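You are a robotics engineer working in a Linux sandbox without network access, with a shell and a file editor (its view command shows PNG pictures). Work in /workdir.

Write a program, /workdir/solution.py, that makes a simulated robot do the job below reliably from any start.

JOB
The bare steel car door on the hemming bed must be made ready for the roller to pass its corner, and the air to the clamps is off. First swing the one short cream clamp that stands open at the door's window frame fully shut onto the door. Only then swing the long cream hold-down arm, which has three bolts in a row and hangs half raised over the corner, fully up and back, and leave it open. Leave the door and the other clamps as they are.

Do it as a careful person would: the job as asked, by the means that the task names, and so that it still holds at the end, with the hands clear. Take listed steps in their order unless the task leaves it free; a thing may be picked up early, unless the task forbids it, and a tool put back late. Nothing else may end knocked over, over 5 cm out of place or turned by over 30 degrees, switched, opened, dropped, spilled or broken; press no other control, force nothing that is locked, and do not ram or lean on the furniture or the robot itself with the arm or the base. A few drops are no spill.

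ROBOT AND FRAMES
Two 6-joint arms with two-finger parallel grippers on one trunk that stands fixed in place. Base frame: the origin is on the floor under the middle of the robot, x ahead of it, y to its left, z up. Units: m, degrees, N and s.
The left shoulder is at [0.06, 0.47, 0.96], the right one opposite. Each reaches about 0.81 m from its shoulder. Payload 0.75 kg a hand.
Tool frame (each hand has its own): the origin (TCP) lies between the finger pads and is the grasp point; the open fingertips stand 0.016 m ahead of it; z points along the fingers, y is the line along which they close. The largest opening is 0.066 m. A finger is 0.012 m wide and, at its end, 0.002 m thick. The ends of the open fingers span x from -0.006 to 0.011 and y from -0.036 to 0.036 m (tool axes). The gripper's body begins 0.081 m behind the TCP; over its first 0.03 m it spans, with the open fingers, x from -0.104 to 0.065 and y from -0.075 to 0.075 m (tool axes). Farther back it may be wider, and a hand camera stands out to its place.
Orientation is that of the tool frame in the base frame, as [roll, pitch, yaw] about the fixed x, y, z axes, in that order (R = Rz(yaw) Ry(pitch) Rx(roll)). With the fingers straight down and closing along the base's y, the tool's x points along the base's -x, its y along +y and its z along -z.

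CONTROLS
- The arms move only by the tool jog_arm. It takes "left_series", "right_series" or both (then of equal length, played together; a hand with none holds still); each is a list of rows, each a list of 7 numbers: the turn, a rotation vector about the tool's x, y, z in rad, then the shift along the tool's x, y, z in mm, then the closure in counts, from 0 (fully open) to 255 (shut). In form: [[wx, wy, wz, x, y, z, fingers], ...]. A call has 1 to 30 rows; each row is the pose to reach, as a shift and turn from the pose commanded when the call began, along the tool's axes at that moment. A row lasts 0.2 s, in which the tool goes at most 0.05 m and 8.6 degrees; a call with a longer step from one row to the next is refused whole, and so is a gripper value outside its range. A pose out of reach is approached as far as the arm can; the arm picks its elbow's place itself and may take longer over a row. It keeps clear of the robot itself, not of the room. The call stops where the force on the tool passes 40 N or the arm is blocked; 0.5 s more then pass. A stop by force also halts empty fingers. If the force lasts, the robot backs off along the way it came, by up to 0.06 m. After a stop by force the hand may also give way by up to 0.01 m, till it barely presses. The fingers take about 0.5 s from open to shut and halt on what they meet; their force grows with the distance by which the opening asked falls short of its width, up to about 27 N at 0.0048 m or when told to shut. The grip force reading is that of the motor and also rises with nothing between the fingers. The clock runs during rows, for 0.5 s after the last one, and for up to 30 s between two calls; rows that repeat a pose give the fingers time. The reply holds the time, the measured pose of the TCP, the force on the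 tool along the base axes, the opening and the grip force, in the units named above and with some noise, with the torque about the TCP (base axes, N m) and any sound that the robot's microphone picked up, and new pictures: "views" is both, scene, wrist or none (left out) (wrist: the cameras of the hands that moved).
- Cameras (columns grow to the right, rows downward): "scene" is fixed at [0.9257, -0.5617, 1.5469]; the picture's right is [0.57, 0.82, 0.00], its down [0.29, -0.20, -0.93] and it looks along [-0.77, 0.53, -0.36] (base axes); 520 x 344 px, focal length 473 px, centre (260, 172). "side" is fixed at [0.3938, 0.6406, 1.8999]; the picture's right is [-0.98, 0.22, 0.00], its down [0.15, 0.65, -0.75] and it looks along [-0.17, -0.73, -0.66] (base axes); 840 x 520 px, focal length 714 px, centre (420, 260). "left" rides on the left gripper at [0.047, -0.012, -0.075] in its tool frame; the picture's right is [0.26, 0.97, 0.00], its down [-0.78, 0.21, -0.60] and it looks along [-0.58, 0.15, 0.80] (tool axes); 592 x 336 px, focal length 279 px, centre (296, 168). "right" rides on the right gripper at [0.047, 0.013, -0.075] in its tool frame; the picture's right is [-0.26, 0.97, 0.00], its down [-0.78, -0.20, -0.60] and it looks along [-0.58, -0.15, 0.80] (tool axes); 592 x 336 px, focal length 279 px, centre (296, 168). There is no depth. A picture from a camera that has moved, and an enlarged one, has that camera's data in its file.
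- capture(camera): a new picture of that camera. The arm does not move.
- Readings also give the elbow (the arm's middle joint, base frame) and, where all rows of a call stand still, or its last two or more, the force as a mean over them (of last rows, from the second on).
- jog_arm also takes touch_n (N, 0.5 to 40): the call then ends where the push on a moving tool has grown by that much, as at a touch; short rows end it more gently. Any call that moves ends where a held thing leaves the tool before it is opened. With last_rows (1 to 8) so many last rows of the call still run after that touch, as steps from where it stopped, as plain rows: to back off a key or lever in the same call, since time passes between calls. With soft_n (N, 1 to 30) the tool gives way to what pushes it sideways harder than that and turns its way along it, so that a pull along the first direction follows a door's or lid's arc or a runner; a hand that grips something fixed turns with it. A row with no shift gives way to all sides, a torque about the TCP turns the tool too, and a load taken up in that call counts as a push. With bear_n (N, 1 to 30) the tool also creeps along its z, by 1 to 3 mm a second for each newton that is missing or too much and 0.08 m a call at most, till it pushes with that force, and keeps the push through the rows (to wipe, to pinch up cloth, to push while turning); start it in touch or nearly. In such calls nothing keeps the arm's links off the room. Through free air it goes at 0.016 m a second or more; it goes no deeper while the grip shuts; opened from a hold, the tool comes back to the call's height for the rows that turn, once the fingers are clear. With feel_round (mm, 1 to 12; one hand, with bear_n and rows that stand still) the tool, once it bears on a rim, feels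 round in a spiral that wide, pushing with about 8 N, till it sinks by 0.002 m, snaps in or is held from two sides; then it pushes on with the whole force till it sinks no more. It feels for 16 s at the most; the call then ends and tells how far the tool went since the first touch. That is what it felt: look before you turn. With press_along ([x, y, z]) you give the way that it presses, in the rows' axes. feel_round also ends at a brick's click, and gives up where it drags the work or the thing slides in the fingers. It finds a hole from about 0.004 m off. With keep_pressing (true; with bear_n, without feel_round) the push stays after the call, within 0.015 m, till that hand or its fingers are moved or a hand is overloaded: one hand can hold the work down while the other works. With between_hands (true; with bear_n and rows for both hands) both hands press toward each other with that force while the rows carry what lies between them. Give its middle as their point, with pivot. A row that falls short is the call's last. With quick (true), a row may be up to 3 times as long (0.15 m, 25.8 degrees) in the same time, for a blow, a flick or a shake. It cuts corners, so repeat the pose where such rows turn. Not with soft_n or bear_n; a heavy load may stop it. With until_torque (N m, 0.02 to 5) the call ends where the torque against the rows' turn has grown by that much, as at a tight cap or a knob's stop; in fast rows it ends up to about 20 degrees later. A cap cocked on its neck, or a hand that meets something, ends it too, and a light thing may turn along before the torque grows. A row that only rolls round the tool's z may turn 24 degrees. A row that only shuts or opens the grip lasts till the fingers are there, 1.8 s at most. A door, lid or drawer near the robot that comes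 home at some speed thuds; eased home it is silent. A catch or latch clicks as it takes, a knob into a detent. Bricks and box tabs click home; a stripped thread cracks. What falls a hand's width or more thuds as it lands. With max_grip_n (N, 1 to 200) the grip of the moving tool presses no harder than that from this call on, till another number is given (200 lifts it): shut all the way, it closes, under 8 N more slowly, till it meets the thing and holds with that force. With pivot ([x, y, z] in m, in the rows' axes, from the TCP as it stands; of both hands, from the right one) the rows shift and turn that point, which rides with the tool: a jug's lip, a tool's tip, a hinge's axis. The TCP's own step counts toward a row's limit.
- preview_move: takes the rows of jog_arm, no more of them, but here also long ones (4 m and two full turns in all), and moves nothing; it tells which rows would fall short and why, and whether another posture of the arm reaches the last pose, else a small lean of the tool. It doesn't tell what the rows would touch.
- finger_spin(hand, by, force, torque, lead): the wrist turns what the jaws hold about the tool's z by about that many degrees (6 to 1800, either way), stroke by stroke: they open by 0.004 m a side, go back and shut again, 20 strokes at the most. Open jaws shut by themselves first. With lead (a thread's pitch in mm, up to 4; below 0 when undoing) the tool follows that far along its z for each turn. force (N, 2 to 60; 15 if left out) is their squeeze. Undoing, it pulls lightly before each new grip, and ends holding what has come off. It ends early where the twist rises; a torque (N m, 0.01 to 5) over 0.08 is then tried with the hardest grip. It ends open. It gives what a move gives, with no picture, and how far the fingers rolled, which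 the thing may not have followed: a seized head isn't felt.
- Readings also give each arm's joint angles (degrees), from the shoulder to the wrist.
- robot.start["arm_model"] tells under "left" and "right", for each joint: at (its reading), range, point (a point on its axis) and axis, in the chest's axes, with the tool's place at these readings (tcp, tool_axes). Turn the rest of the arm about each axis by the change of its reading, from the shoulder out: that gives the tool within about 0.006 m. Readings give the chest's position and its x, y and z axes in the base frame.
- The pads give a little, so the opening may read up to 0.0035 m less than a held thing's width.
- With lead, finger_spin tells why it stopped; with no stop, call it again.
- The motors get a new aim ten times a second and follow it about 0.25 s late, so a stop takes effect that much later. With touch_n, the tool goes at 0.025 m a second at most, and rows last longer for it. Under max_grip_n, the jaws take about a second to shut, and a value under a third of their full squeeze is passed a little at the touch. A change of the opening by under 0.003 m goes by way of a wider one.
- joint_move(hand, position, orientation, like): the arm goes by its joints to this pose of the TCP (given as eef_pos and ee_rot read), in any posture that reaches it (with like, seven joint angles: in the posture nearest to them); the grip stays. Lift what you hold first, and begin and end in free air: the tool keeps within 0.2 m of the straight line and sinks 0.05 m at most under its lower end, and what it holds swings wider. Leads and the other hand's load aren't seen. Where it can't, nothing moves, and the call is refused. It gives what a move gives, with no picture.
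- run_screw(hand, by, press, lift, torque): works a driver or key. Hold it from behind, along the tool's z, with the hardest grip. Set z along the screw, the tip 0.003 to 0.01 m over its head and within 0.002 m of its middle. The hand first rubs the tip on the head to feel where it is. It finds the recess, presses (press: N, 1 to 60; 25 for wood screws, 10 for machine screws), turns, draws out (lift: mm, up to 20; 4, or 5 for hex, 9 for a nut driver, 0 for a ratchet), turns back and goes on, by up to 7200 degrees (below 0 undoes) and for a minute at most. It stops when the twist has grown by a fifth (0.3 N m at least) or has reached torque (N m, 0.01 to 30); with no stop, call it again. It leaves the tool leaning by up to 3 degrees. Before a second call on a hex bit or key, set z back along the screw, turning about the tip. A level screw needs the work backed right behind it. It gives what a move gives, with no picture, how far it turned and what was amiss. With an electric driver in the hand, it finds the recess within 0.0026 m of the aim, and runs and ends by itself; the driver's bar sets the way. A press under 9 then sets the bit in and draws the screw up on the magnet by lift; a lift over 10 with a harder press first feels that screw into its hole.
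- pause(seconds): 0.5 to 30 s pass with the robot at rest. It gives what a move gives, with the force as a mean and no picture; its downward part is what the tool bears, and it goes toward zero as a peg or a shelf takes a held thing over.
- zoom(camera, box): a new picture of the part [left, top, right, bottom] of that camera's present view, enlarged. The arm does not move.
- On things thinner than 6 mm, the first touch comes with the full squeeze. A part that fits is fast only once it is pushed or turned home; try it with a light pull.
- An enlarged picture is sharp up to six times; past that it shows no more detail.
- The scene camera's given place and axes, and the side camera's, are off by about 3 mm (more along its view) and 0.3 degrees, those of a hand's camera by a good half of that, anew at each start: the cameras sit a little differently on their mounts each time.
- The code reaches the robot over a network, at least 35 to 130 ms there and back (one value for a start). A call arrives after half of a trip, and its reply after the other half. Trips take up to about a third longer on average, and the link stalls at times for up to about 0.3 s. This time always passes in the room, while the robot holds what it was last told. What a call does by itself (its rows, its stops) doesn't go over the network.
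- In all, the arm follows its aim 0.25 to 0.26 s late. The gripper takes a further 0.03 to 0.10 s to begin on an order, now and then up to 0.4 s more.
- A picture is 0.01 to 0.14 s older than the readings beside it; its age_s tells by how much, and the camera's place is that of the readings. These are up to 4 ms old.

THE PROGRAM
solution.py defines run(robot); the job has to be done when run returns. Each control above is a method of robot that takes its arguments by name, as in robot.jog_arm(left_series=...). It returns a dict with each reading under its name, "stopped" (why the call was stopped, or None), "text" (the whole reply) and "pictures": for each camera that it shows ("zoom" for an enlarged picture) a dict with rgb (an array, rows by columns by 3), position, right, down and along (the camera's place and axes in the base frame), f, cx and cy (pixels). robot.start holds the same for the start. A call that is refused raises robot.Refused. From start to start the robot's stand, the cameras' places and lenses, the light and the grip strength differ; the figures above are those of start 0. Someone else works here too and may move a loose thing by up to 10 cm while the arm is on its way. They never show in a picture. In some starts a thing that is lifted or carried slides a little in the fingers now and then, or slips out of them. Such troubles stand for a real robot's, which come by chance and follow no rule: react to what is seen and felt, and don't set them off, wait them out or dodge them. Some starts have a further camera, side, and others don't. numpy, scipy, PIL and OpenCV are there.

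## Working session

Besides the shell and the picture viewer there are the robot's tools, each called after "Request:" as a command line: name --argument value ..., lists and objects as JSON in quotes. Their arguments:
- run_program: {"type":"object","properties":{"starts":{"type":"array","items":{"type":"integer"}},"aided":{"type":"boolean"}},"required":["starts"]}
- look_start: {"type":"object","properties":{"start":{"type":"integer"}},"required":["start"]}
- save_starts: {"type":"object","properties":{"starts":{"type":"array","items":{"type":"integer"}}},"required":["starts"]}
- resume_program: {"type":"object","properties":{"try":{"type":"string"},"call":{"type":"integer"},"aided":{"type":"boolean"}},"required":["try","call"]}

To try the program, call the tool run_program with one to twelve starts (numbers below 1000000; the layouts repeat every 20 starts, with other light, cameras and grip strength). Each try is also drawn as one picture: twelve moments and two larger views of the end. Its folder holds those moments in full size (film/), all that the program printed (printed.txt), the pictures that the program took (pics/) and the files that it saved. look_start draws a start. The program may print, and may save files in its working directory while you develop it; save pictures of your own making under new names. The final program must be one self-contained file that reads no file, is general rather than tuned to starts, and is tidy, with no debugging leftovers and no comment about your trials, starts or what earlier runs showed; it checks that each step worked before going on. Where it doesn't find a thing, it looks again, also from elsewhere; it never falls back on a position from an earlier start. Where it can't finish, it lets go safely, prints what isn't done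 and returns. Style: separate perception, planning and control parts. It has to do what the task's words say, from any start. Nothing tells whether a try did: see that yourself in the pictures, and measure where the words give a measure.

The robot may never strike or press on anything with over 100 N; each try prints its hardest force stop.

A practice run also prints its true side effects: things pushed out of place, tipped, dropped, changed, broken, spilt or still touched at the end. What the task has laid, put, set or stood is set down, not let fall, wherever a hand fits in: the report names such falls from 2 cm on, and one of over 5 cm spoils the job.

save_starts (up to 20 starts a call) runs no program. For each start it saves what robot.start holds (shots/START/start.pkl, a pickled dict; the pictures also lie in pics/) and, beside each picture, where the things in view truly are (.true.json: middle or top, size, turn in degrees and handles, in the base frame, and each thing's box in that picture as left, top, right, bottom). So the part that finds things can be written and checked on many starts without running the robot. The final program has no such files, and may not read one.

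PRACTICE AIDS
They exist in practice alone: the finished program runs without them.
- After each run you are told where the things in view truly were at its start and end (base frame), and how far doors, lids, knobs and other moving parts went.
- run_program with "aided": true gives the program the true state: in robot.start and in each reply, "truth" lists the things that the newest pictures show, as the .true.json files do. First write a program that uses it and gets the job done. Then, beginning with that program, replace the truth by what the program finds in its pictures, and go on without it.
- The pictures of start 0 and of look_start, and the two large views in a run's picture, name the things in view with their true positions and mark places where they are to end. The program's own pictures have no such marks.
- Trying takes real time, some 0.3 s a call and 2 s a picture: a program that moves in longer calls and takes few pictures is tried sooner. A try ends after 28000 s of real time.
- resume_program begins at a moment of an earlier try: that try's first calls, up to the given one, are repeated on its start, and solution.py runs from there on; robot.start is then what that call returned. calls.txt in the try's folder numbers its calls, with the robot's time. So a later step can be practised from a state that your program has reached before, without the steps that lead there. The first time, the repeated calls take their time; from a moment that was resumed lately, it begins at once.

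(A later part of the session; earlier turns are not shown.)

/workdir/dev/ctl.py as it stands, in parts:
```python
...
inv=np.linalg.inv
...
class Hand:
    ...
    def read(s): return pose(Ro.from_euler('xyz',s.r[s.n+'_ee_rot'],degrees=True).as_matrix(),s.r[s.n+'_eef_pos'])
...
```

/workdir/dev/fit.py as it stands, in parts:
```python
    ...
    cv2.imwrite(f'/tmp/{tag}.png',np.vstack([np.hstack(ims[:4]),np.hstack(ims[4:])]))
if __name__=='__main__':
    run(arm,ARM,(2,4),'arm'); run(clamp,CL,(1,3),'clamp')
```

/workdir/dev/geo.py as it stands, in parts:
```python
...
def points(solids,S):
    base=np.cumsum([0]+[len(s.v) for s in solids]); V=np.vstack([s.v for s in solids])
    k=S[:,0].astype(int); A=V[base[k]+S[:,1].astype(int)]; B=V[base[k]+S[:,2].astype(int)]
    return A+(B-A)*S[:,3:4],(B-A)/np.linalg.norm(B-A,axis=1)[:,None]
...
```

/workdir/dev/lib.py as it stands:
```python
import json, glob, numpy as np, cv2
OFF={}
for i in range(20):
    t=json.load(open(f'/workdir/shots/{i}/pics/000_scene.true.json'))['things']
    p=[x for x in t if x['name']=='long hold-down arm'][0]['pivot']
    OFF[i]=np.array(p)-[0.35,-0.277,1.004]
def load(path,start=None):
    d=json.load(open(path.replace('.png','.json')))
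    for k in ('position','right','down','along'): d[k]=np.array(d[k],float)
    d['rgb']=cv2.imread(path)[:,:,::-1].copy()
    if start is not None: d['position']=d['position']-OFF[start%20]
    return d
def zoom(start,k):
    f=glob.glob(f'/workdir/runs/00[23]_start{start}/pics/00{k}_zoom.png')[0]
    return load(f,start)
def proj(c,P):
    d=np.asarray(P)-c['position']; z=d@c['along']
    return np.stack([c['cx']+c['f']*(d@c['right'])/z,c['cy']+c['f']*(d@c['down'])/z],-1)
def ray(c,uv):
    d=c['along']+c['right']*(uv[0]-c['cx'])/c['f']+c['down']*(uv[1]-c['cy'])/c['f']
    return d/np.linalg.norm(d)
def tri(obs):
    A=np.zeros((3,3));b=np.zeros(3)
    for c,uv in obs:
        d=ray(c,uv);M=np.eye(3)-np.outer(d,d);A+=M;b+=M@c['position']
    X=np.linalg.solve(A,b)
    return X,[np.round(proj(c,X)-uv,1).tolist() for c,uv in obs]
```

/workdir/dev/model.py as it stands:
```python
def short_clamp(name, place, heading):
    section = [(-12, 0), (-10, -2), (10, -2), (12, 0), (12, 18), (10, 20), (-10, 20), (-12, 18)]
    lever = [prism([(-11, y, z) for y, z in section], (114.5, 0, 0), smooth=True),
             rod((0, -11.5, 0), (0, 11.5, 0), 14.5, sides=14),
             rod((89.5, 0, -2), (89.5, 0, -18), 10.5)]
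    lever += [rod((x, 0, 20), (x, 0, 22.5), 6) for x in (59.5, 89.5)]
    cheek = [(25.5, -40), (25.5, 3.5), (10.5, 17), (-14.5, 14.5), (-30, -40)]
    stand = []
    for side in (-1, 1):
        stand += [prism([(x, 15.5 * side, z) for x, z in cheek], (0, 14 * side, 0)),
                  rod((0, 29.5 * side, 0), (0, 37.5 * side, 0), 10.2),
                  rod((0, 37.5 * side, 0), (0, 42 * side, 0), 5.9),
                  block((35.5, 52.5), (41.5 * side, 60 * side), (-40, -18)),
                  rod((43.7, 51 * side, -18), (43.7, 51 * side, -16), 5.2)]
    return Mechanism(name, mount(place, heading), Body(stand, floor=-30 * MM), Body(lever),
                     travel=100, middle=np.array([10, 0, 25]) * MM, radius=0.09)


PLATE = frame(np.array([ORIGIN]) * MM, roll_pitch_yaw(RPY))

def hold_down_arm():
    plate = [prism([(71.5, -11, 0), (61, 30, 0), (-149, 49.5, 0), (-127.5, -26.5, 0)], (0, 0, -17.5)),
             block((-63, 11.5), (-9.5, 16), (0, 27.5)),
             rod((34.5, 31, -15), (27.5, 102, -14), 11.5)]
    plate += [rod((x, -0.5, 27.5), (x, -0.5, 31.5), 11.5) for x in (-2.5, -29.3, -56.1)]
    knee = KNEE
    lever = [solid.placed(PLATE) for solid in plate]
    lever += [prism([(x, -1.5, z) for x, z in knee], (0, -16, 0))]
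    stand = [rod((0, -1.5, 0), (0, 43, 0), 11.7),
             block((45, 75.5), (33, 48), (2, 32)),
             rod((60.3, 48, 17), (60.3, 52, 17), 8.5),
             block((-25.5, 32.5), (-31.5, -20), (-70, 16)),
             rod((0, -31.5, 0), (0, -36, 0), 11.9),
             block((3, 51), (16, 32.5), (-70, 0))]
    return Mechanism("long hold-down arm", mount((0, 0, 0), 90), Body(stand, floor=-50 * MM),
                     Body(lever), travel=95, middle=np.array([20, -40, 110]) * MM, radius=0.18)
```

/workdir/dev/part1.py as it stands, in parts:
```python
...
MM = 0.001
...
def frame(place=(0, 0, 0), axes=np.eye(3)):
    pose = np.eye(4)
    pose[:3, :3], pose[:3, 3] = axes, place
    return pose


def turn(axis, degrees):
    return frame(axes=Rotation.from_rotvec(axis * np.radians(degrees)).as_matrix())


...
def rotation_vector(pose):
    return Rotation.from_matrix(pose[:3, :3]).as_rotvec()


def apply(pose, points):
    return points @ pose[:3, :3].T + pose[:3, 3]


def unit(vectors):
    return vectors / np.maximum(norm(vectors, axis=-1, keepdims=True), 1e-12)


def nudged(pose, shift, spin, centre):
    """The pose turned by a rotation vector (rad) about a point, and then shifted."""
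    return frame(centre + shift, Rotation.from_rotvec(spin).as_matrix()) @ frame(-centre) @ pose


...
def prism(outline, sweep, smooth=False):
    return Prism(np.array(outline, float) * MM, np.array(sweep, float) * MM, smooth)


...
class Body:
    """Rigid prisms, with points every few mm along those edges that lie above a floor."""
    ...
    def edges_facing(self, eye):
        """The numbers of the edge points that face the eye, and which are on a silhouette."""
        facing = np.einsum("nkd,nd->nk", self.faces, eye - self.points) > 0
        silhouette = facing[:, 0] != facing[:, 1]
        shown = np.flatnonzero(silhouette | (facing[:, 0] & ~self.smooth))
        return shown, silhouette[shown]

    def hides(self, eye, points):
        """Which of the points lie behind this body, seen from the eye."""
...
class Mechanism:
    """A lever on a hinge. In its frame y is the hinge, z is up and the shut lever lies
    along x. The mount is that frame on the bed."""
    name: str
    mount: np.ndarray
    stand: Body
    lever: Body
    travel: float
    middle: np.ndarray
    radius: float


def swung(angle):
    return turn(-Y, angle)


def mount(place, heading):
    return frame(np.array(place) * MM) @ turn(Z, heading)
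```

```bash
cd /workdir/dev; sed -i 's/\[ORIGIN\]/[193, -73.4, 77.7]/; s/roll_pitch_yaw(RPY)/roll_pitch_yaw((-90, -5.6, -23.6))/; s/knee = KNEE/knee = [(124, 22), (81, 95), (65, 94.5), (-18, 19), (7.5, -20.5)]/' model.py
cat >> model.py <<'E'


def open_fingers():
    """The room that the open fingers take up, in the tool frame."""
    return Body([prism([(-9, 31 * side, 18), (-9, 38 * side, 18), (-9, 75 * side, -40),
                        (-9, 31 * side, -70)], (23, 0, 0)) for side in (-1, 1)]
                + [prism([(14, 31 * side, 18), (14, 38 * side, 18), (14, 75 * side, -40),
                          (14, 31 * side, -70)], (6, 0, -20)) for side in (-1, 1)])


HOLD_DOWN = hold_down_arm()
CLAMPS = [short_clamp("pillar clamp", (-3, 337.7, -32), -14.5),
          short_clamp("roof edge clamp", (113, 620, -31), -32.7),
          short_clamp("frame clamp", (321, 865, -22), -44.6)]
FINGERS = open_fingers()

E
cat > percep.py <<'E'

# ---------------------------------------------------------------------------- perception

DIRECTIONS = 12


@dataclass(frozen=True)
class Edges:
    """Model edge points in the base frame. on_lever marks those that swing."""
    points: np.ndarray
    tangents: np.ndarray
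    weights: np.ndarray
    on_lever: np.ndarray

    def __getitem__(self, chosen):
        return Edges(self.points[chosen], self.tangents[chosen], self.weights[chosen],
                     self.on_lever[chosen])


@dataclass(frozen=True)
class Sighting:
    """A mechanism's hinge frame and lever angle, and how well its parts met the picture."""
    hinge: np.ndarray
    angle: float
    lever_match: float = 0.0
    stand_match: float = 0.0


class View:
    """A picture with its camera. For a hand's camera, tool is that hand's pose as read."""

    def __init__(self, picture, tool=None):
        self.eye = np.array(picture["position"], float)
        self.axes = np.array([picture[key] for key in ("right", "down", "along")], float)
        self.focal, self.centre = picture["f"], np.array([picture["cx"], picture["cy"]])
        self.size = np.array(picture["rgb"].shape[1::-1])
        self.tone = cv2.GaussianBlur(np.log(picture["rgb"].astype(np.float32) + 25), (0, 0), 0.8)
        self.tool = tool
        self._edge_maps = {}

    def depth(self, points):
        return (points - self.eye) @ self.axes[2]

    def project(self, points):
        local = (points - self.eye) @ self.axes.T
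        return self.centre + self.focal * local[..., :2] / np.maximum(local[..., 2:], 1e-3)

    def contains(self, pixels, margin=2):
        return ((pixels > margin) & (pixels < self.size - margin)).all(axis=-1)

    def edges(self, mechanism, hinge, angle):
        """The mechanism's edges that this camera would see."""
        bodies = [(mechanism.stand, hinge), (mechanism.lever, hinge @ swung(angle))]
        columns = []
        for body, pose in bodies:
            shown, silhouette = body.edges_facing(apply(inv(pose), self.eye))
            columns.append((apply(pose, body.points[shown]), body.tangents[shown] @ pose[:3, :3].T,
                            np.where(silhouette, 1, 0.4), np.full(len(shown), body is mechanism.lever)))
        edges = Edges(*map(np.concatenate, zip(*columns)))
        for body, pose in bodies + ([] if self.tool is None else [(FINGERS, self.tool)]):
            back = inv(pose)
            edges = edges[~body.hides(apply(back, self.eye), apply(back, edges.points))]
        return edges[self.depth(edges.points) > 0.02]

    def trace(self, edges):
        """Where the edges fall in the picture, and their normals there."""
        pixels = self.project(edges.points)
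        along = unit(self.project(edges.points + edges.tangents * 1e-4) - pixels)
        return pixels, along[:, ::-1] * (1, -1)

    def edge_map(self, blur, border):
        """For each direction, how much more of an edge a pixel is than its surroundings."""
        if (blur, border) not in self._edge_maps:
            dx, dy = (cv2.Sobel(self.tone, -1, *order).mean(axis=2) / 4 for order in ((1, 0), (0, 1)))
            size, heading = np.hypot(dx, dy), np.arctan2(dy, dx)
            maps = []
            for k in range(DIRECTIONS):
                edge = size / (size + 0.1) * np.cos(heading - k * np.pi / DIRECTIONS) ** 10
                edge = cv2.GaussianBlur(edge, (0, 0), blur) - cv2.GaussianBlur(edge, (0, 0), 4 * blur)
                maps.append(np.pad(edge, border))
            self._edge_maps[blur, border] = np.array(maps, np.float32)
        return self._edge_maps[blur, border]

    def votes(self, edges, reach, blur):
        """How well the edges meet the picture for every slide of up to reach pixels."""
        pixels, normals = self.trace(edges)
        near = self.contains(pixels, -reach + 1)
        width = 2 * reach + 1
        windows = np.lib.stride_tricks.sliding_window_view(
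            self.edge_map(blur, 2 * reach + 1), (width, width), axis=(1, 2))
        direction = np.round(np.arctan2(*normals[near].T[::-1]) * DIRECTIONS / np.pi).astype(int)
        column, row = np.floor(pixels[near]).astype(int).T + reach + 1
        return np.tensordot(edges.weights[near].astype(np.float32),
                            windows[direction % DIRECTIONS, row, column], axes=1)

    def slid(self, pose, point, pixels):
        """The pose turned about the camera so that the point slides by so many pixels."""
        target = np.r_[(self.project(point) + pixels - self.centre) / self.focal, 1] @ self.axes
        return nudged(pose, 0, np.cross(unit(point - self.eye), unit(target)), self.eye)

    def nearest_edges(self, pixels, normals, reach):
        """The distance along each normal to the likeliest edge, and that edge's strength."""
        steps = np.arange(-reach - 1, reach + 1.01, 0.5)
        line = pixels[:, None] - 0.5 + normals[:, None] * steps[:, None]
        profile = 0
        for aside in (-1.2, 0, 1.2):
            spots = (line + aside * (normals[:, ::-1] * (1, -1))[:, None]).astype(np.float32)
            profile = profile + cv2.remap(self.tone, spots, None, cv2.INTER_LINEAR,
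                                          borderMode=cv2.BORDER_REPLICATE) / 3
        slope = norm(profile[:, 2:] - profile[:, :-2], axis=2)
        before, here, after = slope[:, :-2], slope[:, 1:-1], slope[:, 2:]
        strength = np.where((here >= after) & (here > before), here / (here + 0.06), 0)
        best = np.arange(len(pixels)), (strength * np.exp(-(steps[2:-2] / reach) ** 2)).argmax(axis=1)
        fraction = (before - after)[best] / np.minimum((before - 2 * here + after)[best], -1e-6) / 4
        return steps[2:-2][best[1]] + np.clip(fraction, -0.25, 0.25), strength[best]


def peak(votes):
    """The best score in a table of votes, and its slide in pixels."""
    row, column = np.unravel_index(votes.argmax(), votes.shape)
    return float(votes[row, column]), np.array([column, row]) - len(votes) // 2


def fit(view, mechanism, start, expected, spread):
    """Pull the model onto the picture's edges. The hinge frame may leave the expected one
    by about spread: (m, degrees), turned about the TCP, or about the hinge itself."""
    centre = (expected if view.tool is None else view.tool)[:3, 3]
    stiffness = 1 / np.r_[[spread[0]] * 3, [np.radians(spread[1])] * 3, 1.0] ** 2
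    hinge, angle = start.hinge, start.angle
    for reach in (6, 6, 5, 4, 3, 3, 2, 2):
        edges = view.edges(mechanism, hinge, angle)
        edges = edges[view.contains(view.project(edges.points))]
        if len(edges.points) < 30:
            return Sighting(hinge, angle)
        pixels, normals = view.trace(edges)
        miss, strength = view.nearest_edges(pixels, normals, reach)
        pull = (normals @ view.axes[:2] * view.focal
                - (normals * (pixels - view.centre)).sum(axis=1)[:, None] * view.axes[2])
        pull /= view.depth(edges.points)[:, None]
        swing = np.cross(-hinge[:3, 1], edges.points - hinge[:3, 3]) * edges.on_lever[:, None]
        slopes = np.c_[pull, np.cross(edges.points - centre, pull), (pull * swing).sum(axis=1)]
        weights = edges.weights * strength / (1 + (miss / (0.35 * reach)) ** 2) / 9
        strayed = hinge @ inv(expected)
        offset = np.r_[apply(strayed, centre) - centre, rotation_vector(strayed), 0]
        step = np.linalg.solve(slopes.T @ (slopes * weights[:, None]) + np.diag(stiffness),
                               slopes.T @ (weights * miss) - stiffness * offset)
        hinge, angle = nudged(hinge, step[:3], step[3:6], centre), angle + np.degrees(step[6])
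    met = edges.weights * strength * np.exp(-(miss / 1.5) ** 2)
    return Sighting(hinge, angle, *(met[part].sum() / max(edges.weights[part].sum(), 40)
                                    for part in (edges.on_lever, ~edges.on_lever)))


def sight(view, mechanism, expected, angles, spread):
    """Find a mechanism near its expected hinge frame, with the lever near one of the angles."""
    middle = apply(expected, mechanism.middle)
    distance, ray = norm(middle - view.eye), unit(middle - view.eye)
    reach = int(min(70, 2 * view.focal * (spread[0] / distance + np.radians(spread[2])) + 4))
    rolls = np.radians([-1.3 * spread[1], 0, 1.3 * spread[1]] if spread[1] > 2 else [0])
    depths = [-1.3 * spread[0], 0, 1.3 * spread[0]] if spread[0] > 0.02 * distance else [0]
    blur = max(1.0, 1.2 * MM * view.focal / distance)
    guesses = []
    for roll, deeper, angle in itertools.product(rolls, depths, angles):
        hinge = nudged(expected, deeper * ray, roll * ray, middle)
        score, slide = peak(view.votes(view.edges(mechanism, hinge, angle)[::2], reach, blur))
        guesses.append((score, Sighting(view.slid(hinge, middle, slide), angle)))
    guesses.sort(key=lambda guess: -guess[0])
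    fits = [fit(view, mechanism, guess, expected, spread) for _, guess in guesses[:4]]
    return max(fits, key=lambda found: 2 * found.lever_match + found.stand_match)
E
cat > t1.py <<'E'
import pickle,time
src=open('part1.py').read()+open('model.py').read()+open('percep.py').read()
exec(src)
np.set_printoptions(precision=1,suppress=True,linewidth=200)
from lib import OFF
def overlay(view,pic,m,s,im=None):
    im=cv2.resize(pic['rgb'][:,:,::-1],None,fx=1,fy=1) if im is None else im
    e=view.edges(m,s.hinge,s.angle)
    for (u,v),l in zip(view.project(e.points),e.on_lever): cv2.circle(im,(int(u),int(v)),0,(0,255,0) if l else (0,0,255),2)
    return im
if __name__=='__main__':
  ims=[]
  for run,st in(('004_start6',6),('005_start1',1)):
    bed=frame(np.array([0.35,-0.277,1.004])+OFF[st])
    for t,h,T,j,p in pickle.load(open(f'../runs/{run}/log.pkl','rb')):
        if t in('shutf','end','shut','r0'): continue
        m=CLAMPS[0] if h=='left' else HOLD_DOWN
        v=View(p,T); t0=time.time()
        angs=[100] if h=='left' else [56]
        if t=='check': angs=np.arange(0,101,10)
        if t in('open','back'): angs=[95]
        if t=='chk': angs=np.arange(50,96,5)
        s=sight(v,m,bed@m.mount,angs,(0.01,4,4))
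        true=bed@m.mount@inv(s.hinge)@T
        print(st,t,'ang %.1f m %.2f %.2f'%(s.angle,s.lever_match,s.stand_match),'dp',(true[:3,3]-T[:3,3])*1000,'dr',np.degrees(rotation_vector(true@inv(T))),'tool dp',(inv(T)@true)[:3,3]*1000,np.degrees(rotation_vector(inv(T)@true)),'%.1fs'%(time.time()-t0))
        im=overlay(v,p,m,s)
        if t in('look','r1'):
            g=np.stack(np.meshgrid(np.arange(0,592,6),np.arange(0,336,6)),-1).reshape(-1,2)
            P=v.eye+np.c_[(g-v.centre)/v.focal,np.ones(len(g))]@v.axes
            for u in g[FINGERS.hides(apply(inv(T),v.eye),apply(inv(T),P))]: cv2.circle(im,tuple(map(int,u)),1,(255,100,0),-1)
        if (st,t) in((6,'look'),(6,'check'),(1,'r1'),(1,'r2'),(1,'chk'),(6,'r3')): ims.append(im)
  cv2.imwrite('/tmp/a.png',np.vstack([np.hstack(ims[i:i+3]) for i in (0,3)]))
E
python3 t1.py
```

```text
6 over ang 101.5 m 0.60 0.60 dp [  4.   -6.7 -13.1] dr [-1.5  0.2 -1.4] tool dp [ 0.3 -5.7 14.1] [ 1.9 -0.2  0.6] 0.5s
6 look ang 101.4 m 0.58 0.59 dp [ 5.4 -7.2 -7.3] dr [-1.3  0.6 -1.3] tool dp [-3.3 -5.7  9.5] [1.8 0.2 0.6] 0.4s
6 pre ang 101.4 m 0.64 0.57 dp [ 4.4 -6.1 -7.6] dr [-0.8  1.  -1.2] tool dp [-0.5 -4.9  9.5] [1.6 0.8 0.4] 0.4s
6 check ang -2.0 m 0.47 0.54 dp [ 1.9 -5.5 -8.2] dr [-2.4 -0.3 -1.8] tool dp [-1.1 -5.1  8.6] [ 2.6 -0.9  1.2] 0.8s
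6 r1 ang 56.7 m 0.56 0.51 dp [ 6.2 -6.4  2.1] dr [-2.7 -1.2  3.6] tool dp [-6.3 -6.5  1.3] [ 0.6 -1.3 -4.4] 0.4s
6 r2 ang 56.9 m 0.50 0.00 dp [ 3.8 -4.8  1.5] dr [-3.2 -2.5  1. ] tool dp [-0.7 -4.8  4. ] [ 1.5 -2.7 -2.8] 0.4s
6 r3 ang 58.5 m 0.39 0.00 dp [-9.4 -1.7  8.1] dr [-2.1  1.3 -2.6] tool dp [ -2.1  -5.7 -10.9] [ 2.4  2.4 -1.4] 0.4s
1 r1 ang 57.3 m 0.59 0.32 dp [2.4 2.8 1.7] dr [-0.5 -1.3  1. ] tool dp [-2.9  2.8 -0.5] [ 0.1 -1.3 -1.1] 0.6s
1 r2 ang 56.9 m 0.63 0.00 dp [ 3.3 -2.4  3.2] dr [-2.  -0.2  1.7] tool dp [-3.7 -3.5  1.1] [ 0.5 -1.  -2.3] 0.5s
1 g ang 57.8 m 0.32 0.00 dp [ 8.1 -3.6 -2. ] dr [-1.7 -2.2  1.6] tool dp [-0.1 -1.8  8.9] [ 0.3 -2.8 -1.6] 0.5s
1 open ang 97.4 m 0.40 0.00 dp [ 4.  -4.6  1.4] dr [-1.9 -2.9  1.1] tool dp [-3.7 -4.1  3. ] [-0.7 -2.7 -2.3] 0.4s
1 back ang 97.4 m 0.59 0.00 dp [ 4.3 -4.4  1.4] dr [-2.1 -1.3  0.5] tool dp [-3.7 -3.9  3.2] [ 0.1 -1.3 -2.2] 0.3s
1 chk ang 97.0 m 0.45 0.59 dp [ 4.9 -0.7 -0.8] dr [-1.4 -1.3  2.1] tool dp [-4.  -0.7  2.9] [ 0.3 -1.3 -2.5] 0.9s
```

View /tmp/a.png

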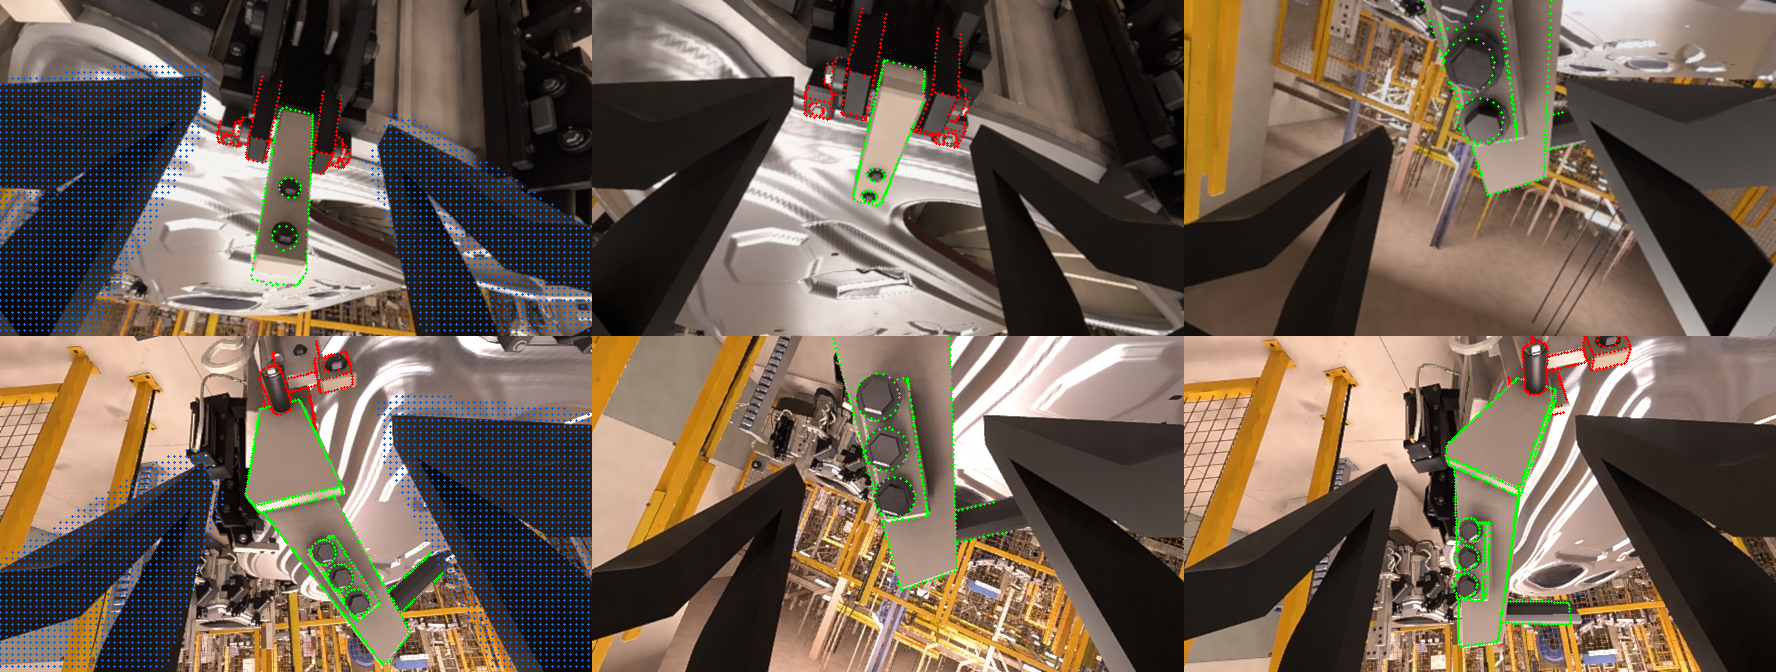

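```bash
cd /workdir/dev; python3 - <<'E'
s=open('percep.py').read()
s=s.replace('''    def edges(self, mechanism, hinge, angle):
        """The mechanism's edges that this camera would see."""''','''    def edges(self, mechanism, hinge, angle, every=1):
        """The mechanism's edges that this camera would see."""''')
s=s.replace('''            shown, silhouette = body.edges_facing(apply(inv(pose), self.eye))
''','''            shown, silhouette = (a[::every] for a in body.edges_facing(apply(inv(pose), self.eye)))
''')
s=s.replace("view.edges(mechanism, hinge, angle)[::2]","view.edges(mechanism, hinge, angle, 2)")
s=s.replace('''    def slid(self''','''    def ray(self, pixel):
        return unit(np.r_[(pixel - self.centre) / self.focal, 1] @ self.axes)

    def slid(self''')
s=s.replace('''        target = np.r_[(self.project(point) + pixels - self.centre) / self.focal, 1] @ self.axes
        return nudged(pose, 0, np.cross(unit(point - self.eye), unit(target)), self.eye)''','''        spin = np.cross(unit(point - self.eye), self.ray(self.project(point) + pixels))
        return nudged(pose, 0, spin, self.eye)''')
s+='''

def propose_beds(view, count=4):
    """The likeliest poses of the bed, from a search of all the room that the arms reach."""
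    reach = 32
    low, high = np.array(BED_ROOM)
    mark = apply(HOLD_DOWN.mount, HOLD_DOWN.middle)
    pixels = itertools.product(*(np.arange(reach, side + reach, 2 * reach) for side in view.size))
    proposals = []
    for pixel, distance in itertools.product(pixels, np.geomspace(0.2, 2.5, 34)):
        place = view.eye + distance * view.ray(np.array(pixel))
        if norm(place - np.clip(place, low, high)) > reach * distance / view.focal:
            continue
        for heading in BED_HEADINGS:
            bed = frame(place) @ turn(Z, heading) @ frame(-mark)
            votes = np.zeros((2 * reach + 1,) * 2, np.float32)
            for mechanism in [HOLD_DOWN] + CLAMPS:
                hinge = bed @ mechanism.mount
                if view.contains(view.project(hinge[:3, 3]), -2 * reach):
                    tables = [view.votes(view.edges(mechanism, hinge, angle, 3), reach, 1.2)
                              for angle in mechanism.likely_angles]
                    votes += cv2.dilate(np.max(tables, axis=0), np.ones((7, 7)))
            score, slide = peak(votes)
            moved = view.eye + distance * view.ray(pixel + slide)
            proposals.append((score, frame(moved - place) @ bed))
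    proposals.sort(key=lambda proposal: -proposal[0])
    beds = []
    for score, bed in proposals:
        if len(beds) < count and all(norm(view.project(bed[:3, 3]) - view.project(other[:3, 3])) > 12 for _, other in beds):
            beds.append((score, bed))
    return beds
'''
open('percep.py','w').write(s)
s=open('part1.py').read()
s=s.replace("    travel: float\n","    travel: float\n    likely_angles: tuple\n")
open('part1.py','w').write(s)
s=open('model.py').read()
s=s.replace("travel=100,","travel=100, likely_angles=(0, 100),").replace("travel=95,","travel=95, likely_angles=(35, 41, 47, 53, 59, 65),")
s+="BED_ROOM = (0.25, -0.45, 1.0), (0.6, -0.05, 1.2)\nBED_HEADINGS = (-12, -6, 0, 6, 12)\n"
open('model.py','w').write(s)
E
cat > t2.py <<'E'
from t1 import *
import sys
from multiprocessing import Pool
cv2.setNumThreads(1)
def one(i):
    s=pickle.load(open(f'../shots/{i}/start.pkl','rb')); t0=time.time()
    v=View(s['pictures'][sys.argv[1]]); B=propose_beds(v)
    true=np.array([0.35,-0.277,1.004])+OFF[i%20]
    return f"{i} %.1fs "%(time.time()-t0)+' '.join('%.1f'%b[0] for b in B)+f" err {(B[0][1][:3,3]-true)*1000} yaw {np.degrees(rotation_vector(B[0][1]))[2]:.0f}"
with Pool(2) as p:
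    for r in p.imap(one,list(range(20))+list(range(100,120))): print(r,flush=True)
E
OMP_NUM_THREADS=1 OPENBLAS_NUM_THREADS=1 python3 t2.py scene
```

```text
0 9.8s 47.5 38.2 29.0 27.0 err [  8.6 -11.   13.7] yaw 0
1 9.1s 60.8 45.6 38.0 37.2 err [-11.   -0.   -0.1] yaw 0
2 10.4s 42.3 31.4 28.5 27.3 err [-19.1   9.2 -12.5] yaw 0
3 9.5s 50.9 38.6 31.1 29.7 err [-24.8  -4.8 -20.2] yaw 0
4 12.9s 43.2 33.9 28.3 27.6 err [-18.6  12.7 -12.9] yaw 0
5 16.4s 56.9 40.0 36.0 31.3 err [-23.5  -0.5  -7.7] yaw 0
6 12.7s 49.0 34.5 30.5 29.8 err [33.6  0.3  8.7] yaw 0
7 5.7s 39.7 23.7 23.3 22.7 err [-29.3  30.3  18.8] yaw 0
8 7.6s 45.5 34.1 33.4 32.6 err [-41.1  25.7 -10.7] yaw 0
9 5.0s 68.2 49.2 37.4 36.7 err [ 8.  -0.9 18.2] yaw 0
10 11.8s 48.0 39.4 33.9 32.2 err [30.2 -9.6 20.7] yaw 0
11 12.0s 32.2 25.9 23.6 21.3 err [-32.1  26.7 -12.7] yaw 0
12 8.6s 41.9 34.2 33.4 30.6 err [-27.8  -6.2  11.1] yaw -6
13 7.4s 52.2 45.1 36.3 33.0 err [110.8  65.6 -39.3] yaw 6
14 7.9s 44.1 30.9 30.3 29.1 err [ 14.5 -23.6  21.2] yaw 0
15 4.6s 39.6 27.7 20.7 20.2 err [15.2 39.2 16.9] yaw 0
16 5.4s 41.6 24.3 22.9 22.8 err [-30.6  27.2  22. ] yaw 0
17 7.7s 54.9 41.4 38.8 34.3 err [-35.4 -14.6  22.9] yaw -6
18 8.3s 51.4 34.1 28.4 28.0 err [-1.3 -5.5 -0.7] yaw 0
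19 7.5s 46.1 34.5 33.9 32.2 err [-18.   25.2 -12.7] yaw 0
100 13.4s 41.9 35.2 32.3 31.3 err [-10.5  22.1  -7.3] yaw 0
101 8.5s 52.4 31.1 30.4 28.6 err [  5.9 -26.1  13.9] yaw 0
102 14.9s 48.1 30.3 28.1 23.0 err [-3.4 -9.4  1.3] yaw 0
103 16.5s 43.2 36.2 27.0 23.4 err [10.9 -7.6 10.8] yaw 0
104 12.0s 47.1 36.4 32.7 32.0 err [-1.8  3.9 -4.2] yaw 0
105 8.5s 52.2 43.5 42.5 34.0 err [ -7.7 -15.1  14.3] yaw 0
106 9.7s 54.9 41.8 40.2 37.9 err [  5.3 -10.7  15.5] yaw 0
107 10.1s 61.1 41.8 40.7 33.2 err [ 1.4 -8.5 12.7] yaw 0
108 4.2s 52.4 41.5 38.1 33.4 err [13.3 -7.9  8.8] yaw 0
109 10.3s 44.2 30.9 23.6 22.1 err [-21.9   5.5  -9.8] yaw 0
110 8.6s 44.2 38.1 37.3 35.4 err [-20.   17.1 -25.8] yaw 0
111 4.6s 47.6 46.5 37.1 27.3 err [ 45.5   3.8 -16.6] yaw 0
112 6.6s 48.4 30.2 29.3 28.8 err [  9.3 -28.7  12.9] yaw 0
113 5.5s 35.9 22.6 21.9 19.8 err [ 18.9 -42.5 -31.8] yaw 0
114 11.8s 49.7 40.5 35.1 33.0 err [ 7.4 -9.2 14.9] yaw 0
115 3.8s 38.1 24.1 22.4 21.0 err [ -9.5 -27.6 -23. ] yaw 0
116 8.8s 51.1 33.0 29.1 27.7 err [ 8.1  2.7 12.2] yaw 0
117 8.7s 53.3 41.9 35.8 35.6 err [-15.8   0.4  -7.1] yaw 0
118 6.7s 52.7 38.9 38.4 37.5 err [-29.4  22.  -10.6] yaw 0
119 8.5s 46.5 43.1 34.9 32.9 err [-28.9  -7.1  -8.1] yaw 0
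```

```bash
cd /workdir/dev; python3 - <<'E'
s=open('percep.py').read()
s=s[:s.index('def propose_beds')]
s+='''def try_bed(view, mark, heading, reach, slack):
    """Score the bed with its mark at a place, free to slide in the picture, each mechanism
    with a few pixels of slack. Gives the score, the place slid to, and the heading."""
    bed = bed_at(mark, heading)
    votes = np.zeros((2 * reach + 1,) * 2, np.float32)
    for mechanism in [HOLD_DOWN] + CLAMPS:
        hinge = bed @ mechanism.mount
        if view.contains(view.project(hinge[:3, 3]), -2 * reach):
            tables = [view.votes(view.edges(mechanism, hinge, angle, 3), reach, 0.4 + 0.3 * slack)
                      for angle in mechanism.likely_angles]
            votes += cv2.dilate(np.max(tables, axis=0), np.ones((2 * slack + 1,) * 2))
    score, slide = peak(votes)
    return score, view.eye + norm(mark - view.eye) * view.ray(view.project(mark) + slide), heading


def bed_at(mark, heading):
    """The bed's pose, given its mark: the middle of the hold-down arm."""
    return frame(mark) @ turn(Z, heading) @ frame(-apply(HOLD_DOWN.mount, HOLD_DOWN.middle))


def propose_beds(view, count=3):
    """The likeliest poses of the bed, from a search of all the room that the arms reach."""
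    reach = 32
    pixels = itertools.product(*(np.arange(reach, side + reach, 2 * reach) for side in view.size))
    rough = []
    for pixel, distance in itertools.product(pixels, np.geomspace(0.2, 2.5, 30)):
        mark = view.eye + distance * view.ray(np.array(pixel))
        if norm(mark - np.clip(mark, *BED_ROOM)) < reach * distance / view.focal:
            rough += [try_bed(view, mark, heading, reach, 3) for heading in BED_HEADINGS]
    fine = []
    while rough and len(fine) < count:
        _, mark, heading = max(rough, key=by_score)
        rough = [r for r in rough if norm(view.project(r[1]) - view.project(mark)) > 12]
        fine.append(max((try_bed(view, view.eye + scale * (mark - view.eye), heading + veer, 8, 1)
                         for scale in np.arange(0.88, 1.13, 0.02) for veer in np.arange(-6, 7, 3)),
                        key=by_score))
    return [(s,bed_at(mark, heading)) for s, mark, heading in sorted(fine, key=by_score, reverse=True)]


def by_score(entry):
    return entry[0]
'''
open('percep.py','w').write(s)
E
OMP_NUM_THREADS=1 OPENBLAS_NUM_THREADS=1 python3 t2.py scene
```

```text
0 12.2s 47.0 46.7 18.7 err [ 8.1 -7.4 10.2] yaw 0
1 13.3s 52.0 46.6 34.0 err [ 0.7 -0.6  4.4] yaw 0
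2 13.4s 42.5 37.3 21.0 err [-4.6  1.1 -1. ] yaw 0
3 12.6s 51.3 51.2 31.9 err [-10.3  -0.9  -9.1] yaw 0
4 13.4s 36.8 35.6 31.3 err [-3.8  2.8 -1. ] yaw 0
5 12.3s 55.0 46.8 38.6 err [-6.5 -5.8  1.8] yaw 0
6 13.4s 48.4 29.4 25.7 err [ 6.1  1.2 -1.5] yaw 0
7 6.0s 46.8 30.2 23.1 err [  5.2  -6.5 -10.6] yaw 0
8 10.5s 48.7 27.2 25.1 err [-3.7  2.8  0.5] yaw 0
9 8.2s 61.0 46.8 45.1 err [-11.7   1.1   2.9] yaw 0
10 10.6s 49.6 47.6 22.1 err [4.4 5.5 1.6] yaw 0
11 10.3s 29.1 22.5 21.0 err [-12.5  13.5  -3.1] yaw 0
12 12.0s 54.1 52.5 37.8 err [-11.3  -6.3   5.9] yaw 0
13 6.7s 63.1 42.8 35.5 err [-29.6 -17.1   5.9] yaw 0
14 9.4s 47.6 28.2 19.5 err [-34.9  12.4  -5.4] yaw -3
15 6.0s 45.5 22.3 19.5 err [ -0.8 -17.3 -10.9] yaw 0
16 6.4s 46.4 20.9 18.2 err [-10.4   3.2  11.9] yaw 0
17 14.9s 63.8 39.4 35.3 err [-19.5 -18.   13.4] yaw 0
18 9.4s 45.1 26.0 25.5 err [-7.1 -3.  -2.8] yaw 0
19 8.0s 46.1 29.9 29.4 err [ 0.2 12.2 -7.4] yaw 0
100 18.0s 46.4 39.9 25.1 err [7.8 8.5 6. ] yaw 0
101 8.1s 48.0 26.0 20.6 err [ -2.9 -10.6   2.2] yaw 0
102 10.4s 39.9 34.0 11.9 err [-2.6 -2.8 -1.7] yaw 0
103 12.9s 46.9 45.9 31.0 err [  1.3 -13.3   2.3] yaw 0
104 11.0s 39.6 30.6 23.1 err [-0.6  2.2  2. ] yaw 0
105 9.7s 61.6 53.1 38.3 err [-16.7 -10.4  13.7] yaw 0
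106 12.7s 48.5 44.5 31.9 err [-4.3 -5.9  5. ] yaw 0
107 10.3s 52.6 32.9 28.5 err [-0.7 -3.6  4.3] yaw 0
108 8.0s 46.8 37.2 31.1 err [12.9 -0.9  3.3] yaw 0
109 12.2s 35.4 33.3 17.1 err [-5.1  1.5  0.7] yaw 0
110 12.6s 45.3 43.0 35.8 err [ 4.1  3.  -2.5] yaw 0
111 7.9s 59.9 56.0 22.6 err [  3.7 -13.8   7.5] yaw 0
112 9.0s 50.8 33.6 22.5 err [  1.3 -12.3   2.6] yaw 0
113 6.2s 39.4 20.4 18.8 err [-3.6  4.1  0.4] yaw 0
114 12.7s 45.8 37.3 26.9 err [-2.  -1.5  5.7] yaw 0
115 8.6s 46.2 22.0 18.1 err [5.  5.2 8.2] yaw 0
116 13.2s 43.8 30.9 26.3 err [3.7 3.2 8. ] yaw 0
117 13.7s 50.1 36.3 35.1 err [-3.3  0.5 -4.1] yaw 0
118 7.3s 52.2 31.9 31.1 err [ 8.8 -5.4  3.1] yaw 0
119 12.9s 49.6 46.9 35.1 err [ 3.9 -5.3  3.6] yaw 0
```

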